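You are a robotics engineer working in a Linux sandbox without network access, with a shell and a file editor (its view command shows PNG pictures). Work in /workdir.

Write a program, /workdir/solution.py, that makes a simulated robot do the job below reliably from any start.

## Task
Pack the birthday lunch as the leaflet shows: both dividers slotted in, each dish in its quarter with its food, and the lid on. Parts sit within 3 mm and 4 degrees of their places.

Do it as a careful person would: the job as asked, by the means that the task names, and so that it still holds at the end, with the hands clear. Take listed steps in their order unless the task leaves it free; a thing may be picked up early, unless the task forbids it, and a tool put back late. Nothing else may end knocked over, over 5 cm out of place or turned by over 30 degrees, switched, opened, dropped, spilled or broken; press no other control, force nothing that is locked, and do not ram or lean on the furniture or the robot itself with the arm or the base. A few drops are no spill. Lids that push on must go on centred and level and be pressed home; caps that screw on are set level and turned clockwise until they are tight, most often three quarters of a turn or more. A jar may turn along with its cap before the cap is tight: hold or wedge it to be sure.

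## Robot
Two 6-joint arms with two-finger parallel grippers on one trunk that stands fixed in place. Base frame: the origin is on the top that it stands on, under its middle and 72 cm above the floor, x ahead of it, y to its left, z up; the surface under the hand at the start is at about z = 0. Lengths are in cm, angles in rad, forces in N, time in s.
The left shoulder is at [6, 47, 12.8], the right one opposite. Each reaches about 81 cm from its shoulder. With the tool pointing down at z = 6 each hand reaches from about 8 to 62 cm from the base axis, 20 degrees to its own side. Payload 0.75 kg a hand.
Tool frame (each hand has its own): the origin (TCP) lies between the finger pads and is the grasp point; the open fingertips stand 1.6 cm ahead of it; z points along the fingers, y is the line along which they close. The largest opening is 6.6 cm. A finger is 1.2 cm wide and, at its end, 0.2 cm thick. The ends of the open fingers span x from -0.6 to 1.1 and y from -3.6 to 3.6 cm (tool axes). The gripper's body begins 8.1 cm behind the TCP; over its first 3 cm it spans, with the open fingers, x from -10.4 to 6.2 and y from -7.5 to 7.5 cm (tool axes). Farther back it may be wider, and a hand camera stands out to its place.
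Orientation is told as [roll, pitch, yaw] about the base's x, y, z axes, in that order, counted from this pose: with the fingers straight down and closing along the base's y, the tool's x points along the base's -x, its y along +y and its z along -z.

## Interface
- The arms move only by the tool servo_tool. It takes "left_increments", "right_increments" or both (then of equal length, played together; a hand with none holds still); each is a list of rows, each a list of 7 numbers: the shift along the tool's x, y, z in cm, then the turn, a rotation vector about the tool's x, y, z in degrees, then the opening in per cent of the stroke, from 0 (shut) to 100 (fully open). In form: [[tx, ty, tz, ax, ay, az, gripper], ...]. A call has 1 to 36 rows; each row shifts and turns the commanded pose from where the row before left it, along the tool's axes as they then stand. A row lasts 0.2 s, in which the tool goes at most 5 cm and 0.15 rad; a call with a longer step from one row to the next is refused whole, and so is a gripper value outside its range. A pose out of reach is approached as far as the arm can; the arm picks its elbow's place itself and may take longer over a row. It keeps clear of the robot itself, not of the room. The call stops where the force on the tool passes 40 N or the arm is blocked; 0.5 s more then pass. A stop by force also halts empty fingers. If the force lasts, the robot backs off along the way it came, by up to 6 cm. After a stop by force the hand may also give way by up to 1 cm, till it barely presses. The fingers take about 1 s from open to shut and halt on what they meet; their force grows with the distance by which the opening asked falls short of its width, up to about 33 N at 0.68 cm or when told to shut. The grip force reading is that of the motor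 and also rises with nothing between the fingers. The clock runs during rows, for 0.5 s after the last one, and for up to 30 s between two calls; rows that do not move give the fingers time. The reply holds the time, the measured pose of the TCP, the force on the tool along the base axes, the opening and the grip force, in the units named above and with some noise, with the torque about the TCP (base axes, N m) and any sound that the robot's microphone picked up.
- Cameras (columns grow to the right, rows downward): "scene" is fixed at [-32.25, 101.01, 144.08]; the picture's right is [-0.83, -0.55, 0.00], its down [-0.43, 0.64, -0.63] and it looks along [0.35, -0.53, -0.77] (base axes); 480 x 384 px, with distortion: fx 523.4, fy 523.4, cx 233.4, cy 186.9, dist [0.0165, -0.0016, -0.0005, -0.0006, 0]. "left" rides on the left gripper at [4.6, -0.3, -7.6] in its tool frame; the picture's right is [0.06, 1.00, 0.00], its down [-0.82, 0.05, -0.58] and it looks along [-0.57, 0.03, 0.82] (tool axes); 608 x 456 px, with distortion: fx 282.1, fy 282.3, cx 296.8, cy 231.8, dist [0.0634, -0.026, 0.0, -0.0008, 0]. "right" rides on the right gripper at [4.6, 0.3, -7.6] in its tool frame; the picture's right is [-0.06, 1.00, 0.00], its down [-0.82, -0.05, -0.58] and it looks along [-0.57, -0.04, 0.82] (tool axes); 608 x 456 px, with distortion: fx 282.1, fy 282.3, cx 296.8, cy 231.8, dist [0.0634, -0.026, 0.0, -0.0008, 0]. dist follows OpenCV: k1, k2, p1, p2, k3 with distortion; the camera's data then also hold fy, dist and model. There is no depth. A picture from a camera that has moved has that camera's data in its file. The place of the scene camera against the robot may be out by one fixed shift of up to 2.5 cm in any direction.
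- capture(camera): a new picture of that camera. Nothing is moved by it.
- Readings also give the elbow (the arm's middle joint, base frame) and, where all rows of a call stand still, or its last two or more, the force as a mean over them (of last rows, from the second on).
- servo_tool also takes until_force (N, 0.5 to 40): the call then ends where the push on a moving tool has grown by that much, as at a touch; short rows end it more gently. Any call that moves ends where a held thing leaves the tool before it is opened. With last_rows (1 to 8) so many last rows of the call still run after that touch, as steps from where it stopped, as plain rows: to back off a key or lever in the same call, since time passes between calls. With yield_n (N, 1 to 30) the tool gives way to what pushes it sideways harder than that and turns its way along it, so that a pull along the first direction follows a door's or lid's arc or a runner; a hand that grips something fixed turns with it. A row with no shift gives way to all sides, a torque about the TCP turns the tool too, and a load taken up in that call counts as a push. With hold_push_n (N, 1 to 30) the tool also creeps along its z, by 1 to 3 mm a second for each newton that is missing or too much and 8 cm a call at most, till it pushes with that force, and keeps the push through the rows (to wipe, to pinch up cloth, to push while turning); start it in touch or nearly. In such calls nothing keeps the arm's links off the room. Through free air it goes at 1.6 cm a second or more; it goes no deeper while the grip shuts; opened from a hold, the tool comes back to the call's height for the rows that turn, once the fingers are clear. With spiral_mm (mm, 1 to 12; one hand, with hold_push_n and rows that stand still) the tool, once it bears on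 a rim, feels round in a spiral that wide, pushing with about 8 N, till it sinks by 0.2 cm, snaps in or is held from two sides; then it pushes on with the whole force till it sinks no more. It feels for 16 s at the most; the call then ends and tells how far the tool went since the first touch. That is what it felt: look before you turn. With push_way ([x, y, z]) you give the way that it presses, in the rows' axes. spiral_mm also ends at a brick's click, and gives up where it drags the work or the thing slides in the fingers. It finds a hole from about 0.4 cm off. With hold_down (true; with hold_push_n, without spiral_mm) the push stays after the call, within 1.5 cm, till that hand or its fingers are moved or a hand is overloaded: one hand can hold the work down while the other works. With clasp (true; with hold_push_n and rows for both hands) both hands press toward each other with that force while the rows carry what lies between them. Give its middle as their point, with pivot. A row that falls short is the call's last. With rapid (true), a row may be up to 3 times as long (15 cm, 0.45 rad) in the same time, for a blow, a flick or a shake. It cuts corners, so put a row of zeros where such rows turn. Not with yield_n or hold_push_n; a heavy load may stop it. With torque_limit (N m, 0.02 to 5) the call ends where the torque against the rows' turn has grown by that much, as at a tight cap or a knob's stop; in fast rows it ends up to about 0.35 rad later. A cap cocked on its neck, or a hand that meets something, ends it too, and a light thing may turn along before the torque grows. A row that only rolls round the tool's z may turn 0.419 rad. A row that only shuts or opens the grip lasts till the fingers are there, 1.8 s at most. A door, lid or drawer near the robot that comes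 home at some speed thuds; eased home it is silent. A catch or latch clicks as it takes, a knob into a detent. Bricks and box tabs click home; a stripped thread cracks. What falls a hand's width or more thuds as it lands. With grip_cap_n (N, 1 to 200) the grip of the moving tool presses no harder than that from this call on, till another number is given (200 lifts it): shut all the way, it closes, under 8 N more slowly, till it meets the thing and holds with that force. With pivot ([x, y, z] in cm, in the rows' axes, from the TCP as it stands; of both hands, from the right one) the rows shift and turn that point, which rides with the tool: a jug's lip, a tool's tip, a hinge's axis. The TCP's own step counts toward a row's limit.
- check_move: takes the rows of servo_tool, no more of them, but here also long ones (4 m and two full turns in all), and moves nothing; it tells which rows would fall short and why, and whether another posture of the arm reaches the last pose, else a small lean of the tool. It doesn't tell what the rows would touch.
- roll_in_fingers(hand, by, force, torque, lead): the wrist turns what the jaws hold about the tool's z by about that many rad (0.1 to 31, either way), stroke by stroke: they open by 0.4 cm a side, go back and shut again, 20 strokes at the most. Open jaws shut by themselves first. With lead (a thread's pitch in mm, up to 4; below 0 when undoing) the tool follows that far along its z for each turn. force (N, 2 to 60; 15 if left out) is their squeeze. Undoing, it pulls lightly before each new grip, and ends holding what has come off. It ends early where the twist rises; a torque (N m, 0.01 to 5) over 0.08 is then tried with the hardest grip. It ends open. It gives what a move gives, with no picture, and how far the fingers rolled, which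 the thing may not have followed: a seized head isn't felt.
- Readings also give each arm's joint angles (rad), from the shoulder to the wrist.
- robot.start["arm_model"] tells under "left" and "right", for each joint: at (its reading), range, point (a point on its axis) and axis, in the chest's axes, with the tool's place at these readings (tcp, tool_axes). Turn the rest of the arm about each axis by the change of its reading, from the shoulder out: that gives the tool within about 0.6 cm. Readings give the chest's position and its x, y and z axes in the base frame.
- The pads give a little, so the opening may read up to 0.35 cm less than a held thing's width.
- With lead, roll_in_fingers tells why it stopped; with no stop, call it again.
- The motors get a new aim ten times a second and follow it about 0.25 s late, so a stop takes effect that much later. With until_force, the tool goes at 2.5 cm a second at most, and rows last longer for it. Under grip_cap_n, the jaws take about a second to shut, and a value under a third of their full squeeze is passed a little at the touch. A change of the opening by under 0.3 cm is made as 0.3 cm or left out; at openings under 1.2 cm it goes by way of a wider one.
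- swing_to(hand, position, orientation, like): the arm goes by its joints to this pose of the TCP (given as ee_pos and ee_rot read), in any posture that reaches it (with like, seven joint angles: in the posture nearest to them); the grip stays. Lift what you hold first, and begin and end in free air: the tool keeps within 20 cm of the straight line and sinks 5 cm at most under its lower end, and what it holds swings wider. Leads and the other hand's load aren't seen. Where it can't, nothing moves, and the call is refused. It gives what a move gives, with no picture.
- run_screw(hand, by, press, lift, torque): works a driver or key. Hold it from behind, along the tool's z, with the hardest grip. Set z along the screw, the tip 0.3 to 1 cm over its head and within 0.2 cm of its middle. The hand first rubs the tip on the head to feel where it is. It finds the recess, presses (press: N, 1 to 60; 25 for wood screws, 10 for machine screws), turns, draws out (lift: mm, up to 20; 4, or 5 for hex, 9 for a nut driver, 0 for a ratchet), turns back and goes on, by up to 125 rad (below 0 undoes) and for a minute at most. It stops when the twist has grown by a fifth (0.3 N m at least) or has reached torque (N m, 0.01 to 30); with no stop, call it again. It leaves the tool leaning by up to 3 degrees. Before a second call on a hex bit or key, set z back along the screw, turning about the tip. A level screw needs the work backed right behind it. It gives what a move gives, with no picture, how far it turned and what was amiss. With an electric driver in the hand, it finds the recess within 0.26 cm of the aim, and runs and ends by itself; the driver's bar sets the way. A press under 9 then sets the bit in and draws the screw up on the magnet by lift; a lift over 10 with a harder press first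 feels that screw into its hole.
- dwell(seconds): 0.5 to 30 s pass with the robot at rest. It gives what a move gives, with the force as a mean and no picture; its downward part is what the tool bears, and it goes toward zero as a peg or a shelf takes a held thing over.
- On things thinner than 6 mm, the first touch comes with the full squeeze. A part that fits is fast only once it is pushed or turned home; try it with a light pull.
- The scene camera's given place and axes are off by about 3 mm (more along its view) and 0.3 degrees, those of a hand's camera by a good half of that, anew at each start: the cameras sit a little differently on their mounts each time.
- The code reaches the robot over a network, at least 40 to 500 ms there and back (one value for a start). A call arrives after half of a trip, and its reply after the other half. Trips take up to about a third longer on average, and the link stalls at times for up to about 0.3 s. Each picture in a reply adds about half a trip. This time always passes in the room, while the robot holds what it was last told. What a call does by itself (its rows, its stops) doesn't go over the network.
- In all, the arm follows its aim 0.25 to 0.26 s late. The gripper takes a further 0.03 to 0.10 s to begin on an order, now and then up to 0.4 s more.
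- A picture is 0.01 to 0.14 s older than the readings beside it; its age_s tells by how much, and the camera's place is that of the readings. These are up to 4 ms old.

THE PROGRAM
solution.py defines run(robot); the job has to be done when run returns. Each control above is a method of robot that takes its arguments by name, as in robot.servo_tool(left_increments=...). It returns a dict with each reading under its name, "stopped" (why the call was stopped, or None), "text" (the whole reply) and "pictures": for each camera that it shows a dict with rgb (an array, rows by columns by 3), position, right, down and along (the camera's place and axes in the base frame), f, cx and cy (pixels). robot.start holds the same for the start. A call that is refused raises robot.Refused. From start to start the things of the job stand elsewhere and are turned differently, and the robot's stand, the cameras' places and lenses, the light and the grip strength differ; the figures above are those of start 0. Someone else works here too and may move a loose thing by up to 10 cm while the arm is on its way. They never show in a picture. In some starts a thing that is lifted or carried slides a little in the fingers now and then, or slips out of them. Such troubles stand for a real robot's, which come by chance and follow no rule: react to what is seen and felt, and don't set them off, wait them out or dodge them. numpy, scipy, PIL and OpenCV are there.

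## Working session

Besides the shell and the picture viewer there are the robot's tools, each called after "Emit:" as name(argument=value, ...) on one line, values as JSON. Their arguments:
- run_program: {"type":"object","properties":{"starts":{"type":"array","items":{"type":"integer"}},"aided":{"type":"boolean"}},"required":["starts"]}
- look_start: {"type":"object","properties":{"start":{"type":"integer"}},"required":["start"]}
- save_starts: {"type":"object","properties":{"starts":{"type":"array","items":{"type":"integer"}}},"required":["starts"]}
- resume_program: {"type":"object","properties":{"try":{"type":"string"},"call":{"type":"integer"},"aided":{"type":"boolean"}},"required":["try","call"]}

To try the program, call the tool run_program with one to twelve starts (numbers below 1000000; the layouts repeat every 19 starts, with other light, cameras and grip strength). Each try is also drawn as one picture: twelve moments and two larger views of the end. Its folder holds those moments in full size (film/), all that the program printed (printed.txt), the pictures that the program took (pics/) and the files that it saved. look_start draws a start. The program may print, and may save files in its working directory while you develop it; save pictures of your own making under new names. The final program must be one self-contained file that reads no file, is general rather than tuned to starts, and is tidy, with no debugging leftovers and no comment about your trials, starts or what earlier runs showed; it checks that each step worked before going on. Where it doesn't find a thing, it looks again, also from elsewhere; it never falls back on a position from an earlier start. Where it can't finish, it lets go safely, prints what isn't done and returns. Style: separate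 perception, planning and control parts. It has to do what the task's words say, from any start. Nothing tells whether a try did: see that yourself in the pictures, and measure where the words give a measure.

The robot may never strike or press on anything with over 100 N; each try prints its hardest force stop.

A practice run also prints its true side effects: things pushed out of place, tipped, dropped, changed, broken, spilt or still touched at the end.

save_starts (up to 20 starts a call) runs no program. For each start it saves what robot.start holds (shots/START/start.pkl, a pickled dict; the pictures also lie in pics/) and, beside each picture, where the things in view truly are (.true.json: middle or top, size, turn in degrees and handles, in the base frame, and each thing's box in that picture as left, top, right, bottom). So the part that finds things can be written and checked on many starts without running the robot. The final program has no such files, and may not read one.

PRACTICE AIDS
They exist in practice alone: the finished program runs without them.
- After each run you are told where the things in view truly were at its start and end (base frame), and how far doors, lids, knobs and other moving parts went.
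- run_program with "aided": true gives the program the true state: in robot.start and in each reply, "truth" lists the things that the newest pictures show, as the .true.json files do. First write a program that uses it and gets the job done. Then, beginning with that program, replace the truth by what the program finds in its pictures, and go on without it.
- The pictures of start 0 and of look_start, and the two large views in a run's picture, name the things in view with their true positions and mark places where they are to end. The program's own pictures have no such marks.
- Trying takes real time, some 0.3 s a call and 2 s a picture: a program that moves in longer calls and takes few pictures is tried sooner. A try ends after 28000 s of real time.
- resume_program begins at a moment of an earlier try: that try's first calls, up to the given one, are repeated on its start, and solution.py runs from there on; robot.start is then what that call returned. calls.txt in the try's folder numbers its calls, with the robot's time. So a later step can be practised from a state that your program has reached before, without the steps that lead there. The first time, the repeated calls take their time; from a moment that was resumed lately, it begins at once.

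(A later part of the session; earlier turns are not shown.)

```bash
cd /workdir && ls && wc -l src/*.py && cat build.sh && ls runs | tail -5
```

```text
acc.py
acc2.py
build.sh
crops.py
dev.py
dev_common.py
devlib.py
dz.py
e1.py
e2.py
e3.py
e4.py
e5.py
e6.py
ed.py
errm.py
fingfit.py
fitshape.py
fric.py
full.py
held.py
ih.py
kin_dev.py
leaf.py
lev.py
mont.py
moves.py
ov.py
pics
pnp.py
py
rect.py
rl.py
runs
shapes0.py
shots
sm.py
solution.py
sr.py
src
start0
t_cal.py
t_cross.py
t_in.py
t_marks.py
t_plan.py
t_re.py
t_spot.py
tmp
tri.py
x1.py
x2.py
x3.py
x4.py
x5.py
x6.py
   117 src/a_head.py
   305 src/b_job.py
   192 src/c_view.py
   127 src/d_calib.py
   168 src/e_fit.py
   304 src/e_world.py
   116 src/f_kin.py
   255 src/f_plan.py
   216 src/g_arm.py
   463 src/h_pack.py
  2263 total
#!/bin/bash
# usage: build.sh [extra files...]
cd /workdir; cat src/[a-y]_*.py "$@" > solution.py
044_start5
044_start6
044_start7
044_start8
044_start9
```

```bash
cd /workdir && cat src/a_head.py src/b_job.py src/h_pack.py
```

```text
"""Packs the birthday lunch as its leaflet shows.

The parts of this file, in order: geometry, the job, perception, planning, control.
Lengths are in cm and angles in rad; a pose is a 4 x 4 matrix in the base frame.
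"""
import itertools
from contextlib import suppress
from dataclasses import dataclass, field, replace
from functools import cache, partial

import cv2
import numpy as np
from scipy.linalg import block_diag
from scipy.ndimage import gaussian_filter, gaussian_filter1d, map_coordinates, maximum_filter1d, uniform_filter1d
from scipy.spatial.distance import cdist
from scipy.spatial.transform import Rotation

DEG = np.pi / 180
UP = np.array([0.0, 0.0, 1.0])


class Trouble(Exception):
    """A step did not go as planned."""


# A picture that makes no sense may also end a fit in a numerical error.
SETBACKS = (Trouble, ValueError, cv2.error)


# =====================================================================================
# Geometry
# =====================================================================================

def turn(vector):
    """Rotation matrix of a rotation vector."""
    return cv2.Rodrigues(np.asarray(vector, float))[0]


def turn_vector(matrix):
    return Rotation.from_matrix(matrix).as_rotvec()


def pose(position=(0, 0, 0), rotation=None):
    out = np.eye(4)
    out[:3, 3] = position
    if rotation is not None:
        out[:3, :3] = rotation
    return out


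def flat_pose(x, y, z, yaw=0.0):
    return pose((x, y, z), turn(yaw * UP))


def inverse(a):
    return pose(-a[:3, :3].T @ a[:3, 3], a[:3, :3].T)


def apply(a, points):
    return np.asarray(points) @ a[:3, :3].T + a[:3, 3]


def shifted(a, shift):
    return pose(a[:3, 3] + shift, a[:3, :3])


def raised(a, height):
    return shifted(a, height * UP)


def nudged(a, step):
    """Pose a, shifted by step[:3] and turned about its own origin by step[3:]."""
    return pose(a[:3, 3] + step[:3], turn(step[3:]) @ a[:3, :3])


def step_between(a, b):
    """The step that nudges pose a into pose b."""
    return np.r_[b[:3, 3] - a[:3, 3], turn_vector(b[:3, :3] @ a[:3, :3].T)]


def yaw_of(a):
    return np.arctan2(a[1, 0], a[0, 0])


def tilt_of(a):
    return angle_between(a[:3, 2], UP)


def wrap(angle, period=2 * np.pi):
    return (angle + period / 2) % period - period / 2


def length(vector):
    return np.linalg.norm(vector, axis=-1)


def unit(vector):
    return vector / np.maximum(length(vector), 1e-9)[..., None]


def angle_between(a, b):
    """The angles between unit vectors."""
    return np.arccos(np.clip((a * b).sum(-1), -1, 1))


def heading(angle):
    return np.array([np.cos(angle), np.sin(angle), 0.0])


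FINGERS_DOWN = np.diag([-1.0, 1.0, -1.0])


def hand_axes(yaw, pitch=0.0):
    """Tool axes: fingers down, pitched about the closing line, then yawed."""
    return turn(yaw * UP) @ turn((0, pitch, 0)) @ FINGERS_DOWN


# =====================================================================================
# The job: what the things look like, how they can be held, and where the leaflet puts them
# =====================================================================================

CASE_OUTER = (12.0, 9.8)
CASE_INNER = (11.42, 9.22)
CASE_HEIGHT = 5.5
CASE_FLOOR = 0.6
BOARD_HEIGHT = 0.8
LIGHT_SQUEEZE = 4.0
FULL_SQUEEZE = 200.0

# Ranges of hue (degrees), saturation and brightness (against the picture's bright parts),
# and how softly the range of saturation ends.
PAINTS = {
    "red": ((-14, 17), (0.52, 2), (0.12, 9), 0.1),
    "pink": ((-45, 13), (0.11, 0.54), (0.3, 9), 0.1),
    "salmon": ((10, 28), (0.33, 2), (0.3, 9), 0.1),
    "orange": ((22, 43), (0.6, 2), (0.25, 9), 0.1),
    "yellow": ((36, 66), (0.48, 2), (0.3, 9), 0.1),
    "skin": ((55, 115), (0.14, 0.62), (0.12, 0.6), 0.1),
    "jade": ((97, 170), (0.1, 0.45), (0.2, 9), 0.1),
    "greenish": ((58, 200), (0.02, 0.6), (0.12, 9), 0.1),
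    "blue": ((190, 260), (0.14, 2), (0.15, 9), 0.1),
    "white": ((-99, 399), (-1, 0.19), (0.45, 9), 0.22),
    "black": ((-99, 399), (-1, 2), (-1, 0.33), 0.1),
}
LIT = ("lit",)   # of any colour, but a narrow band that is lighter than what lies beside it


def loft(centres, levels, steps=24):
    """A convex body. At each level (z, radius) its outline keeps that radius round the centres."""
    ring = np.array([heading(angle)[:2] for angle in np.arange(steps) * 2 * np.pi / steps])
    points = []
    for z, radius in levels:
        cloud = (np.array(centres)[:, None] + radius * ring).reshape(-1, 2)
        outline = cloud[cv2.convexHull(cloud.astype(np.float32), returnPoints=False)[:, 0]]
        points.append(np.c_[outline, np.full(len(outline), z)])
    return np.vstack(points)


def corners(x, y):
    return [(x, y), (-x, y), (-x, -y), (x, -y)]


def block(xs, half_width, zs):
    return np.array(list(itertools.product(xs, (-half_width, half_width), zs)), float)


@dataclass
class Patch:
    """A part of a thing that shows in some paints, as a union of convex pieces."""
    paints: tuple
    pieces: list
    slopes: tuple = (-2, 2)   # it shows to eyes at these elevations (sines) over the thing's top

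    def shows_at(self, slope):
        return self.slopes[0] <= slope < self.slopes[1]


@dataclass
class Solid:
    """A prism with rounded corners that the hand must not touch; with a wall, it is hollow."""
    half: tuple
    top: float
    radius: float = 0.0
    wall: float = 0.0
    yaw: float = 0.0

    @property
    def box(self):
        return block((-self.half[0], self.half[0]), self.half[1], (0, self.top))

    @property
    def filled(self):
        return replace(self, wall=0.0)

    def distance(self, points):
        points = points @ turn(self.yaw * UP) if self.yaw else points
        x, y = (np.abs(points[..., k]) - self.half[k] + self.radius for k in (0, 1))
        aside = box_distance(x, y) - self.radius
        if self.wall:
            aside = np.abs(aside + self.wall / 2) - self.wall / 2
        return box_distance(aside, np.abs(points[..., 2] - self.top / 2) - self.top / 2)


def box_distance(a, b):
    return np.hypot(np.maximum(a, 0), np.maximum(b, 0)) + np.minimum(np.maximum(a, b), 0)


@dataclass
class Grip:
    """Where the pads go (in the thing's frame), the heading of their closing line, and how far
    the hand leans along that line: by a right angle or two, for a thing that has fallen over."""
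    point: tuple
    closing: float
    width: float
    cost: float = 0.0
    lean: float = 0.0


@dataclass(eq=False)
class Kind:
    name: str
    patches: list
    solids: list
    grips: list
    period: float              # the turn after which its outline repeats; 0 for a round thing
    seat: str = "plain"        # how it goes in: plain, slot or plug
    squeeze: float = FULL_SQUEEZE
    marks: np.ndarray = None   # points on the lines of its top, which tell its front from its back
    mark_shade: float = 0.0    # +1 for light lines, -1 for dark ones
    topping: Patch = None      # what stands out from its top, and tells that from its foot
    in_case: "Kind" = None     # how it looks in the red case, if that differs

    @property
    def height(self):
        return max(solid.top for solid in self.solids)

    @property
    def middle(self):
        return np.array([0, 0, self.height / 2])

    @property
    def radius(self):
        return max(length(np.subtract(solid.half, solid.radius)) + solid.radius for solid in self.solids)

    @property
    def is_food(self):
        return self.squeeze < FULL_SQUEEZE

    @property
    def hangs_by_wall(self):
        """Whether it is held by one sloping wall, so that it hangs askew."""
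        return bool(self.grips[0].lean)

    @property
    def box(self):
        return self.solids[0].box

    @property
    def surface(self):
        return np.vstack([piece for patch in self.patches for piece in patch.pieces])

    @property
    def repeat(self):
        """The turn after which it looks the same."""
        return self.period if self.marks is None else 2 * np.pi

    @property
    def like_turns(self):
        return np.arange(0, 2 * np.pi - 0.01, self.repeat or 15 * DEG)

    def half_turned(self, place, axis):
        return place @ pose(self.middle, turn(np.pi * axis)) @ pose(-self.middle)

    def slope_to(self, place, eye):
        """The sine of an eye's elevation over the top."""
        return unit(apply(inverse(place), eye) - self.height * UP)[2]

    def heading_at(self, place):
        """Which way a long thing runs; None for the others."""
        return yaw_of(place) if self.radius > 5 else None


def food_grips(faces, heights, low, offsets=(0,)):
    """Grips across some pairs of faces (heading, width): from above, best at the first of the heights,
    and from below, at a low one."""
    levels = [(z, 0.5 * rank, 0) for rank, z in enumerate(heights)] + [(low, 0, np.pi)]
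    return [Grip((x, 0, z), closing * DEG, width, cost + 3 * abs(x), lean)
            for closing, width in faces for z, cost, lean in levels for x in offsets]


def side_grips(offsets, aside, height):
    """Grips across the height of a long thing that lies on its side."""
    return [Grip((end * x, side * aside, height / 2), 90 * DEG, height, 0.3 * x, side * 90 * DEG)
            for x in offsets for end, side in itertools.product((1, -1), repeat=2)]


def divider(name, half, bridge, offsets):
    pieces = [block((side * 0.4, side * half), 0.245, (0, 3.97)) for side in (1, -1)]
    pieces.append(block((-half, half), 0.245, bridge))
    grips = [Grip((end * x, 0, z), 90 * DEG, 0.5, 0.3 * x + 2 * (z - 1.5))
             for x in offsets for end in (1, -1) for z in (1.5, 2.5)] + side_grips((2.0, 4.0), 0.22, 4.0)
    top = Patch(LIT, [block((side * 0.48, side * half), 0.235, (4.0,)) for side in (1, -1)])
    kind = Kind(name, [Patch(("red",), pieces)], [Solid((half, 0.25), 4.0)], grips, np.pi, "slot")
    return replace(kind, in_case=replace(kind, patches=[top]))


def dish_patches(paint, centres, levels, steps=24):
    """From above a dish is known by its rim, which is the last of its levels; else by its whole body."""
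    return [Patch((paint,), [loft(centres, levels[-1:], steps)], (0.4, 2)),
            Patch((paint,), [loft(centres, levels, steps)], (-2, 0.4))]


def oblong_dish(name, paint, paint_in_case):
    shape = corners(4.01, 2.13), [(0, 0.3), (0.3, 0.53), (2.0, 0.78)]
    solids = [Solid((4.8, 2.9), 2.0, 0.6, 0.3), Solid((4.8, 2.9), 0.4, 0.6)]
    grips = [Grip((0, side * 2.75, 1.7), 90 * DEG, 0.3, 0.0, -side * 4 * DEG) for side in (1, -1)]
    grips += [Grip((end * 2.6, 0, 0.9), 90 * DEG, 5.45, 0.0, np.pi) for end in (1, -1)]
    kind = Kind(name, dish_patches(paint, *shape), solids, grips, np.pi)
    return replace(kind, in_case=replace(kind, patches=dish_patches(paint_in_case, *shape)))


def round_dish(name, paint):
    levels = [(0, 2.25), (0.4, 2.55), (0.9, 2.8), (1.5, 2.92), (2.8, 2.985)]
    patches = dish_patches(paint, [(0, 0)], levels, 48) + [Patch((), [loft([(0, 0)], levels[:1], 48)], (-2, -0.4))]
    solids = [Solid((2.95, 2.95), 2.8, 2.95, 0.3), Solid((2.6, 2.6), 0.4, 2.6)]
    grips = [Grip((0, 0, 2.2), closing * DEG, 5.75) for closing in range(0, 180, 15)]
    grips += [Grip((0, 0, 1.2), closing * DEG, 5.55, 0.0, np.pi) for closing in range(0, 180, 30)]
    return Kind(name, patches, solids, grips, 0.0)


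def salmon():
    centres = [(2.71, 0.74), (-2.22, 1.02), (-2.71, -0.74), (2.22, -1.02)]
    body = loft(centres, [(0, 0.2), (0.1, 0.44), (0.34, 0.54), (1.81, 0.54), (1.94, 0.48), (2, 0.35)])
    chevron = np.vstack([np.linspace((0, 1.05, 2), (0.42, 0, 2), 6), np.linspace((0.42, 0, 2), (0.22, -1.05, 2), 6)])
    marks = np.vstack([chevron + (0.69 * k - 2.7, 0, 0) for k in range(8)])
    grips = food_grips([(86.8, 2.85)], (1.3, 1.55), 0.8, (0, 1.7, -1.7)) + side_grips((1.7,), 0.3, 2.0)
    return Kind("salmon", [Patch(("salmon",), [body])], [Solid((3.2, 1.42), 2.0, 0.5, yaw=-3.2 * DEG)],
                grips, np.pi, "plain", LIGHT_SQUEEZE, marks, 1.0)


def omelette():
    body = loft(corners(0.41, 0.91), [(0, 0.76), (0.28, 1.0), (2.26, 1.0), (2.4, 0.93)])
    spiral = np.array([(1.2 - 0.00158 * angle) * heading(angle * DEG) * (1, 1.36, 0) + 2.4 * UP
                       for angle in range(0, 560, 8)])
    return Kind("omelette", [Patch(("yellow",), [body])], [Solid((1.41, 1.91), 2.4, 0.9)],
                food_grips([(0, 2.82), (90, 3.82)], (1.5, 1.9), 1.0), np.pi, "plain", LIGHT_SQUEEZE, spiral, -1.0)


def pumpkin():
    centres = corners(0.72, 0.72)
    skin = np.vstack([loft(centres, [(2.28, 0.81), (2.64, 0.78)]), loft([(0, 0)], [(2.82, 1.24), (2.9, 0.5)], 12)])
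    flesh = loft(centres, [(0, 0.55), (0.3, 0.81), (2.28, 0.81)])
    patches = [Patch(("orange", "skin"), [np.vstack([flesh, skin])]),
               Patch(("skin",), [skin], (-0.04, 2)), Patch(("orange",), [flesh], (-2, -0.04))]
    return Kind("pumpkin", patches, [Solid((1.51, 1.51), 2.9, 0.8)],
                food_grips([(0, 3.02), (90, 3.02)], (1.7, 2.1), 1.1), np.pi / 2, "plain", LIGHT_SQUEEZE)


def rice():
    lobes = [[0.97 * heading(k * 72 * DEG)[:2]] for k in range(5)]
    top = [loft(lobe, [(3.2, 1.0)]) for lobe in lobes] + [loft([(0, 0)], [(3.2, 1.0)], 8)]
    body = [loft(lobe, [(0, 0.7), (0.34, 1.03), (3.07, 1.03), (3.22, 0.93)]) for lobe in lobes]
    plum = Patch(("red",), [loft([(0, 0)], [(3.2, 0.55), (3.38, 0.45), (3.5, 0.2)], 12)], (0.3, 2))
    body.append(loft([(0, 0)], [(0, 1.0), (3.2, 1.0)], 8))
    patches = [Patch(("white",), top, (0.3, 2)), plum, Patch((), body, (0.3, 2)), Patch(("white",), body, (-2, 0.3))]
    grips = food_grips([(18 + 36 * k, 3.7) for k in range(5)], (2.4, 2.7), 1.1)
    solids = [Solid((1.95, 1.95), 3.2, 1.95)]
    return Kind("rice", patches, solids, grips, 72 * DEG, "plain", LIGHT_SQUEEZE, topping=plum)


def lid():
    plate = block((-11.96, 11.96), 9.77, (0.62, 1.2))
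    with_case = block((-11.96, 11.96), 9.77, (0.6 - CASE_HEIGHT, 1.2))
    handle = Patch(("red",), [loft(corners(3.77, 0.59), [(1.3, 0.2), (2.8, 0.2), (3.0, 0.03)], 12)])
    solids = [Solid(CASE_OUTER, 1.2), Solid((4.0, 0.8), 3.0)]
    kind = Kind("lid", [Patch(("black",), [plate]), handle], solids, [Grip((0, 0, 2.05), 90 * DEG, 1.6)], np.pi, "plug")
    return replace(kind, in_case=replace(kind, patches=[Patch(("black",), [with_case]), handle]))


CASE = Kind("case", [Patch(("red",), [block((-CASE_INNER[0], CASE_INNER[0]), CASE_INNER[1], (CASE_HEIGHT,))])],
            [Solid(CASE_OUTER, CASE_HEIGHT, 0, 0.58), Solid(CASE_OUTER, CASE_FLOOR)], [], np.pi)


@dataclass(eq=False)
class Thing:
    kind: Kind
    goal: np.ndarray            # its pose in the case's frame, by the leaflet
    dish: "Thing" = None        # what it stands on
    place: np.ndarray = None    # where it was last seen
    trust: float = 0.0          # how well that was borne out, 0 to 1
    packed: np.ndarray = None   # its pose in the case's frame, once it is in
    origin: np.ndarray = None   # where it lay before it was brought to the case
    last: np.ndarray = None     # where it was before it was lost from sight
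< truncated lines 394-564 >
...t != "plug"
        if rim_in_sight and not any([self.world.register(view) for view in views]):
            self.gauge(self.arm.hand, ((0, 21),))
            raise Trouble("the case's rim did not show")
        sighting = seated and self.world.locate_seated(thing, views) or self.world.locate(thing, views)
        if sighting is None:
            thing.not_at += [middle] * (thing.tries > 2)
            if thing.packed is None or thing.tries > 1:
                self.world.note(thing, None, 0.0)
            raise Trouble(f"the {thing.name} is not where it was seen")
        self.world.claim(thing, sighting.place, sighting.score)
        self.world.take_in(views[0], thing)
        if thing.place is None or length(apply(sighting.place, kind.middle) - middle) > 3:
            raise Trouble(f"the {thing.name} lies elsewhere than it was seen")

    def look_at_load(self):
        """Measures how the load sits in the hand. Returns the picture, with the load left out."""
        view, load = self.arm.look(), self.load
        load.held, slid = seen_in_hand(load.thing.kind, view, load.held)
        load.loose |= slid and load.thing.kind.seat != "plain"
        if load.loose and load.leg.to_goal:
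            raise Trouble(f"the {load.thing.name} has slid in the fingers")
        view.hide(apply(view.tool, load.points))
        return view

    # ---- taking and letting go

    def take(self, thing, leg):
        arm, opening = self.arm, self.planner.opening(thing, self.world.place(thing), leg)

        def over_it():
            place = self.world.place(thing)
            tool = place @ leg.hold
            depth = np.max((apply(place, thing.kind.box) - apply(tool, PAD)) @ way_out(tool))
            return shifted(tool, (depth + 1.1) * way_out(tool))

        self.travel(over_it())
        view = arm.look()
        if thing.packed is not None and thing.kind.seat != "plug":
            self.world.register(view)
        self.world.confirm(thing, view, 0.6)
        arm.grip(opening)
        arm.move(self.planner.aloft(over_it()))
        arm.move(over_it(), 2.0)
        arm.settle(over_it(), 0.12, 0.25, tries=5)
        self.world.confirm(thing, arm.look(), 0.08)
        place = self.world.place(thing)
        arm.move(place @ leg.hold, 0.6)
        arm.settle(place @ leg.hold, 0.12, 0.15, tries=4)
        before = arm.tool
        arm.grip(0, thing.kind.squeeze)
        if not arm.holds(leg.width):
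            trouble = Trouble(f"the fingers closed on {arm.width} cm instead of the {thing.name}")
            arm.grip(opening)
            raise trouble
        at_touch = min(before, arm.tool, key=lambda tool: tool[2, 3])
        self.load = Load(thing, leg, gripped(inverse(at_touch) @ place, leg.hold), arm.width)
        self.world.note(thing, None, 0.0)
        self.rise()

    def pass_on(self):
        """Lets the other hand take the load over in the air."""
        giver, load, leg = self.arm, self.load, self.load.leg.then
        taker = self.arms[leg.hand]
        self.travel(self.tool_for(load.leg.end))
        place = giver.tool @ load.held
        taker.synchronise()
        try:
            taker.open()
            taker.follow(self.planner.crossing(leg.hand, taker.q, place @ leg.hold @ pose(-8 * UP)), 1)
            taker.grip(leg.width + 2 * PASSING_GAP)
            taker.move(place @ leg.hold, 1.0)
            taker.settle(place @ leg.hold, 0.15, 0.15, tries=4)
            taker.grip(0, load.thing.kind.squeeze)
            if not taker.holds(leg.width):
                raise Trouble(f"the other hand did not get hold of the {load.thing.name}")
            held = gripped(inverse(taker.tool) @ giver.tool @ load.held, leg.hold)
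            self.arm, self.load = taker, Load(load.thing, self.planner.refuge(load.thing, leg), held, taker.width)
        finally:
            self.withdraw(*((giver, load.width) if self.arm is taker else (taker, leg.width)))
        self.travel(self.tool_for(self.load.leg.end))

    def withdraw(self, arm, width):
        """Opens a hand that is at the other one's load, backs it off and parks it."""
        arm.grip(width + 2 * PASSING_GAP)
        arm.move(arm.tool @ pose(-8 * UP), 1.5)
        arm.follow(self.planner.crossing(arm.hand, arm.q, self.planner.parking(arm.hand)), 1)

    def let_go(self):
        """Opens the fingers and takes them away. If a dish is in their way, they open a little higher up."""
        thing, leg, place = self.load.thing, self.load.leg, self.arm.tool @ self.load.resting
        opening = self.planner.opening(thing, place, replace(leg, hold=inverse(self.load.resting)))
        self.arm.grip(opening)
        for _ in range(3):
            if thing.kind.is_food and self.arm.width < opening - 0.12:
                self.arm.grip(0)
                self.arm.move(raised(self.arm.tool, 0.35), 0.5)
                self.arm.grip(opening)
        self.load = None
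        self.world.note(thing, place, FOUND)
        self.rise()

    # ---- putting down

    def tool_for(self, place):
        return place @ inverse(self.load.resting)

    def bring(self, place, speed=1.0, **options):
        """Moves the load in a straight line to a pose."""
        return self.arm.move(self.tool_for(place), speed, **options)

    def steady(self, place, **tolerances):
        return self.arm.settle(self.tool_for(place), **tolerances)

    def lower(self, place, speed):
        """Lowers the load onto something. A dish that hangs askew is held lightly, so that it can come level."""
        self.bring(place, speed, **({"grip_cap_n": LIGHT_SQUEEZE} if self.load.thing.kind.hangs_by_wall else {}))

    def press_home(self, place, speed):
        """Lowers the load to a pose till it bears on something, and checks that it got there."""
        if not self.bring(raised(place, -1.6), speed, until_force=12):
            raise Trouble(f"the {self.load.thing.name} met nothing to bear on")
        self.check_down(place, 0.45)

    def check_down(self, place, allowance):
        if (self.arm.tool @ self.load.resting)[2, 3] > place[2, 3] + allowance:
            raise Trouble(f"the {self.load.thing.name} did not go all the way down")

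    def deliver(self):
        """Takes the load to the end of its leg and lets it go."""
        if self.load.leg.then:
            self.look_at_load()
            self.pass_on()
        leg, seat = self.load.leg, self.load.thing.kind.seat
        view = self.look_at_load()
        if not leg.to_goal:
            self.set_aside(leg.end)
        elif seat == "plug":
            self.plug_in(leg.end)
        else:
            self.sight_rim(view)
            self.travel(self.tool_for(self.world.case @ leg.end))
            self.slot_in(leg.end) if seat == "slot" else self.set_in(leg.end)
        self.let_go()

    def sight_rim(self, view):
        """Measures the loaded hand against the case's rim, near the load's goal."""
        for rise in (0, 4, 8):
            over = self.planner.aloft(self.tool_for(self.world.case @ self.load.leg.end), self.load_points())
            self.travel(self.planner.rim_standpoint(view, over, rise))
            if self.world.register(self.look_at_load()):
                return
        raise Trouble("the case's rim did not show")

    def set_aside(self, place):
        self.travel(self.tool_for(place))
        self.bring(raised(place, 2.2), 1.5)
        self.steady(raised(place, 2.2), aside=0.12, height=0.2, tries=5)
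        if self.load.thing.kind.seat == "plain":
            self.lower(raised(place, 0.05), 0.5)
        else:
            self.bring(raised(place, -1.0), 0.4, until_force=12)

    def set_in(self, goal):
        def over(height):
            return raised(self.world.case @ goal, height)

        self.arm.settle(self.planner.aloft(self.tool_for(over(0)), self.load_points()), 0.15, 0.4, tries=3)
        self.bring(over(2.2), 1.5)
        self.world.register(self.look_at_load())
        self.lower(over(0.15), 0.6)
        self.steady(over(0.15), tries=15)
        self.check_down(over(0), 1.6)

    def slot_in(self, goal):
        """Dips one end of a divider into the case, slides that to the wall, levels it, and lowers it
        with a slight sway, so that both ends find their slots."""
        half, end = self.load.thing.kind.solids[0].half[0], np.sign(self.load.held[0, 0])
        corner = np.array([end * half, 0, 0])

        def dipped(rise, outward, height, aside=0.0):
            tipped = pose(corner + (end * outward, aside, height - CASE_FLOOR), turn((0, end * rise / (2 * half), 0)))
            return self.world.case @ goal @ tipped @ pose(-corner)

        self.bring(dipped(1.4, -0.45, 6.1))
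        self.steady(dipped(1.4, -0.45, 6.1), aside=0.15, height=0.2, tries=4)
        if not self.world.register(self.look_at_load()):
            raise Trouble("the case's rim did not show")
        self.bring(dipped(1.4, -0.45, 5.05), 0.5)
        self.steady(dipped(1.4, -0.45, 5.05), aside=0.08, spin=0.4 * DEG, tilt=0.7 * DEG)
        self.world.calibration.loosen_case(0.2, 0.015)
        for step in ((1.4, 0.2, 5.05), (0, 0.2, 5.05)):
            self.bring(dipped(*step), 0.15)
        self.arm.trace([self.tool_for(dipped(0, 0.05, 5.05 - share, 0.25 * np.sin(6 * np.pi * share)))
                        for share in np.linspace(0, 1, 25)])
        self.press_home(self.world.case @ goal, 0.4)

    def plug_in(self, goal):
        """Lowers the lid in small circles, so that its skirt finds the case's mouth."""
        place = self.world.case @ goal
        self.travel(self.tool_for(place))
        self.look_at_load()
        self.bring(raised(place, 1.2))
        self.steady(raised(place, 1.2), aside=0.1, spin=0.4 * DEG, tilt=0.7 * DEG)
        self.case_in_doubt = True
        self.arm.trace([self.tool_for(shifted(place, 0.3 * np.sin(np.pi * share) ** 0.5 * heading(6 * np.pi * share)
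                                              + 0.8 * (1 - share) * UP)) for share in np.linspace(0, 1, 30)])
        self.press_home(place, 0.2)

    # ---- the job

    def is_home(self, thing, leniency):
        """Whether a thing is as near its goal as is aimed for (leniency 0) or as is allowed (1)."""
        aimed_for, allowed = AIMED_FOR[thing.kind.seat], ALLOWED[thing.kind.seat]
        return np.all(self.world.miss(thing) < aimed_for + leniency * (allowed - aimed_for))

    def pack(self, thing, leniency=0.0):
        """Works on a thing till it is seen to be at its goal."""
        for _ in range(MOST_TRIES):
            try:
                self.recover()
                if thing.place is None:
                    self.search(thing)
                self.examine(thing, self.hand_for(thing))
                if self.is_home(thing, max(leniency, np.clip(thing.carries / 2 - 1.5, 0, 1))):
                    return
                self.carry(thing)
            except SETBACKS as trouble:
                print(f"{thing.name}: {trouble}")
                thing.tries += 1
        raise Trouble(f"the {thing.name} could not be put in its place")

    def hand_for(self, thing):
        with suppress(Trouble):
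            if thing.packed is None:
                return self.planner.next_leg(thing, self.arm.hand).hand
        return self.arm.hand

    def carry(self, thing):
        leg = self.planner.next_leg(thing, self.arm.hand, 0.7 * thing.tries)
        if leg.hand != self.arm.hand:
            self.examine(thing, leg.hand)
            leg = self.planner.next_leg(thing, self.arm.hand, 0.7 * thing.tries)
            self.use(leg.hand)
        if thing.packed is None:
            thing.origin = thing.place
        if thing.kind.seat == "plug" and thing.packed is not None:
            leg = self.planner.refuge(thing, leg) if thing.carries % 2 == 0 else leg
        elif thing.kind.seat == "plug":
            self.gauge(leg.hand, ((-80, 21), (-100, 18)))
            self.use(leg.hand)
        self.take(thing, leg)
        thing.carries += leg.to_goal
        self.deliver()

    def recover(self):
        """Frees the hand after a trouble, and finds the case again if it may have moved."""
        if self.load:
            thing, self.case_in_doubt = self.load.thing, True
            self.arm.grip(0, thing.kind.squeeze)
            if self.arm.width < max(self.load.width - 0.8, 0.4 * self.load.width):
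                fallen = levelled(thing.kind, self.arm.tool @ self.load.held)
                thing.last, self.load = raised(fallen, LYING_LEVEL - fallen[2, 3]), None
                print(f"The {thing.name} slipped out of the fingers.")
            else:
                self.load.leg, self.load.loose = self.planner.refuge(thing, self.load.leg), thing.kind.seat != "plain"
                self.rise()
                self.deliver()
        self.rise()
        if self.case_in_doubt and self.world.things[-1].packed is None:
            self.gauge(self.arm.hand, ((0, 21),))
            self.case_in_doubt = False

    def work(self):
        """Packs the things in the leaflet's order, and looks them all over before the lid goes on."""
        *contents, cover = self.world.things
        self.get_bearings()
        for thing in contents:
            self.pack(thing)
        for _ in range(4):
            carries = [thing.carries for thing in contents]
            for thing in contents[2:]:
                self.pack(thing, 0.5)
            if carries == [thing.carries for thing in contents]:
                break
        self.pack(cover)

    def finish(self):
        """Lets go of what is held, and takes the hand clear."""
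        with suppress(*SETBACKS):
            self.recover()
        with suppress(*SETBACKS):
            if self.load:
                self.arm.move(raised(self.arm.tool, -self.arm.tool[2, 3]), 0.5, until_force=6)
                self.let_go()
            self.travel(self.planner.parking(self.arm.hand))

    def report(self):
        """Prints how far each thing was last seen from its place, and what is not done."""
        packed = [(thing, self.world.miss(thing)) for thing in self.world.things if thing.packed is not None]
        print("Off their places:", ", ".join(f"{thing.name} {10 * miss[0]:.1f} mm {miss[2] / DEG:.1f} deg"
                                             for thing, miss in packed))
        left = [thing.name for thing in self.world.things if not self.is_home(thing, 1.0)]
        print(f"Not done: {', '.join(left)}." if left else "The lunch is packed.")


def gripped(held, hold):
    """A thing's pose in the tool frame once the closing fingers have centred and squared it."""
    squared = Rotation.align_vectors([(0, 1, 0)], [held[:3, :3] @ hold[:3, 1]])[0].as_matrix()
    held = pose(PAD, squared) @ pose(-PAD) @ held
    return shifted(held, (0, -apply(held @ hold, PAD)[1], 0))


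def run(robot):
    packer = Packer(robot)
    try:
        packer.work()
    except SETBACKS as trouble:
        print(f"Stopped: {trouble}.")
    finally:
        packer.finish()
    packer.report()
```

```bash
cd /workdir && sed -n 268,305p src/b_job.py; sed -n 1,135p src/h_pack.py
```

```text
class Thing:
    kind: Kind
    goal: np.ndarray            # its pose in the case's frame, by the leaflet
    dish: "Thing" = None        # what it stands on
    place: np.ndarray = None    # where it was last seen
    trust: float = 0.0          # how well that was borne out, 0 to 1
    packed: np.ndarray = None   # its pose in the case's frame, once it is in
    origin: np.ndarray = None   # where it lay before it was brought to the case
    last: np.ndarray = None     # where it was before it was lost from sight
    carries: int = 0            # how often it has been carried to its goal
    tries: int = 0              # how often the work on it has gone wrong
    not_at: list = field(default_factory=list)   # points where a closer look did not find it

    @property
    def name(self):
        return self.kind.name


def leaflet_steps():
    """The things in the leaflet's order. The case's x runs to the reader's right, its y away."""
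    def in_quarter(kind, right, back):
        return Thing(kind, flat_pose(5.82 * right, 4.72 * back, CASE_FLOOR))

    def on(dish, kind, x=0.0):
        return Thing(kind, shifted(dish.goal, (x, 0, dish.kind.solids[1].top)), dish)

    long = Thing(divider("long divider", 11.33, (0, 2.0), (1.5,)), flat_pose(0, 0, CASE_FLOOR))
    short = Thing(divider("short divider", 9.12, (2.05, 3.97), (2.2, 3.2)), flat_pose(0, 0, CASE_FLOOR, 90 * DEG))
    pink = in_quarter(round_dish("pink dish", "pink"), -1, -1)
    white = in_quarter(round_dish("white dish", "white"), 1, 1)
    green = in_quarter(oblong_dish("green dish", "jade", "greenish"), 1, -1)
    blue = in_quarter(oblong_dish("blue dish", "blue", "blue"), -1, 1)
    slice_kind = omelette()
    return [long, short, pink, white, green, blue,
            on(green, slice_kind, 2.0), on(green, slice_kind, -2.0), on(blue, salmon()),
            on(pink, rice()), on(white, pumpkin()), Thing(lid(), flat_pose(0, 0, CASE_HEIGHT - 0.6))]


MOST_TRIES = 16
# How far a thing may be from its goal (sideways, in height, in its turn and in its tilt), by the
# way in which it goes in. A divider's slots and the case's rim do not let a thing down that is off.
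ALLOWED = {"plain": np.array([0.26, 0.3, 3.6 * DEG, 4 * DEG]),
           "slot": np.array([0.6, 1.1, 2 * DEG, 4 * DEG]),
           "plug": np.array([1.2, 0.28, 4 * DEG, 2 * DEG])}
AIMED_FOR = {"plain": np.array([0.18, 0.3, 2.2 * DEG, 4 * DEG]),
             "slot": ALLOWED["slot"],
             "plug": np.array([1.2, 0.26, 4 * DEG, 1.5 * DEG])}


@dataclass
class Load:
    """What the working hand holds."""
    thing: Thing
    leg: Leg
    held: np.ndarray     # its pose in the tool frame
    width: float         # the opening at which the fingers met it
    loose: bool = False  # whether it may have sunk and swung in the fingers by more than pictures tell

    @property
    def points(self):
        """The corners of the room that it takes up."""
        swung = [pose(PAD + 2 * UP, turn((0, swing * DEG, 0))) @ pose(-PAD) for swing in (30, -30) if self.loose]
        return np.vstack([apply(step @ self.held, self.thing.kind.box) for step in (pose(), *swung)])

    @property
    def resting(self):
        """Its pose in the tool frame once it stands on something and no longer droops."""
        closing = self.held[:3, :3] @ self.leg.hold[:3, 1]
        return pose(PAD, turn((-np.arctan2(closing[2], closing[1]), 0, 0))) @ pose(-PAD) @ self.held


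class Packer:
    """Does the job, thing by thing."""

    def __init__(self, robot):
        chest = np.array(robot.start["chest position"])
        calibration = Calibration({hand: Kinematics(robot.start["arm_model"][hand], chest) for hand in SIDES})
        self.world = World(calibration)
        self.planner = Planner(self.world)
        self.arms = {hand: Arm(robot, hand, calibration) for hand in SIDES}
        self.arm = self.arms["right"]
        self.load, self.case_in_doubt = None, False

    # ---- getting about

    def use(self, hand):
        """Makes one arm the working one, and parks the other. A stop of either arm resets the aims of both."""
        if hand != self.arm.hand:
            self.travel(self.planner.parking(self.arm.hand))
            self.arm = self.arms[hand]
            self.arm.synchronise()

    def load_points(self):
        return [self.load.points] if self.load else []

    def rise(self):
        above = self.planner.aloft(self.arm.tool, self.load_points())
        if above[2, 3] > self.arm.tool[2, 3] + 0.3:
            self.arm.follow(self.arm.kinematics.lift(self.arm.q, above, 1.5 if self.load else 2.5, self.arm.true_pose))
        if not self.arm.in_step and not self.load:
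            self.arm.synchronise()

    def travel(self, target):
        """Takes the hand over everything to a pose, or to above it if it is low."""
        self.rise()
        load = self.load_points()
        self.arm.follow(self.planner.crossing(self.arm.hand, self.arm.q, self.planner.aloft(target, load), load), 1)

    # ---- looking

    def pictures(self, hand, point, distance, sights=ONE_SIGHT, yaw=None, along=None):
        """Pictures of a point, from a hand if it can see it, else from the other."""
        def plan(arm):
            facing = yaw_of(arm.tool @ pose(rotation=FINGERS_DOWN)) if yaw is None else yaw
            tools, cost = self.planner.viewpoints(arm.hand, arm.camera, point, distance, sights, facing, along)
            return cost + 4 * (arm.hand != hand), arm.hand, tools

        cost, hand, tools = min(map(plan, self.arms.values()), key=lambda option: option[0])
        if not np.isfinite(cost):
            raise Trouble("no hand can look at a place")
        self.use(hand)
        self.arm.open()
        views = []
        for tool in tools:
            self.travel(tool)
            views.append(self.arm.look())
        return views

    def get_bearings(self):
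        """Looks over the table, and measures each arm's errors against the case."""
        views = []
        for hand, side in SIDES.items():
            own = [self.pictures(hand, np.array([x, y * side, 2]), 33, yaw=0)[0] for x, y in LOOKOUTS[:3]]
            self.arm.mount = measure_mount(own)
            for view in own:
                view.remount(self.arm.mount)
            views += own
        self.world.find_case(views)
        for hand in reversed(SIDES):
            self.gauge(hand, ((-20, 21), (-75, 20), (20, 16)))
        for view in views:
            view.tool = self.world.calibration.tool(view.hand, view.q)
            self.world.take_in(view)

    def gauge(self, hand, standpoints):
        """Measures an arm against the case's rim from some standpoints (yaw, distance)."""
        for attempt in range(3):
            results = [self.world.register(self.pictures(hand, apply(self.world.case, CASE_HEIGHT * UP), distance,
                                                         yaw=(yaw + 25 * attempt) * DEG * SIDES[hand])[0])
                       for yaw, distance in standpoints]
            if 2 * sum(results) > len(results):
                return
            self.world.find_case([self.pictures(hand, np.array([27, y, 2]), 36, yaw=0)[0] for y in (12, -12)])
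        raise Trouble("the case was not found")

    def search(self, thing):
        """Looks over the table for a thing, nearest first to where it was last seen."""
        targets = [(np.array([x, y * side, 2]), None) for x, y in LOOKOUTS for side in SIDES.values()]
        if thing.last is not None:
            targets.append((apply(thing.last, thing.kind.middle), thing.kind.heading_at(thing.last)))
            targets.sort(key=lambda target: length(target[0] - thing.last[:3, 3]))
        for point, along in targets:
            with suppress(Trouble):
                views = self.pictures("left" if point[1] > 0 else "right", point, 28,
                                      yaw=0.8 * np.sin(2 * thing.tries), along=along)
                self.world.take_in(views[0], thing)
                sighting = self.world.locate(thing, views)
                if sighting:
                    return self.world.claim(thing, sighting.place, sighting.score)
        thing.not_at.clear()
        raise Trouble(f"the {thing.name} was not found")

    def examine(self, thing, hand):
```

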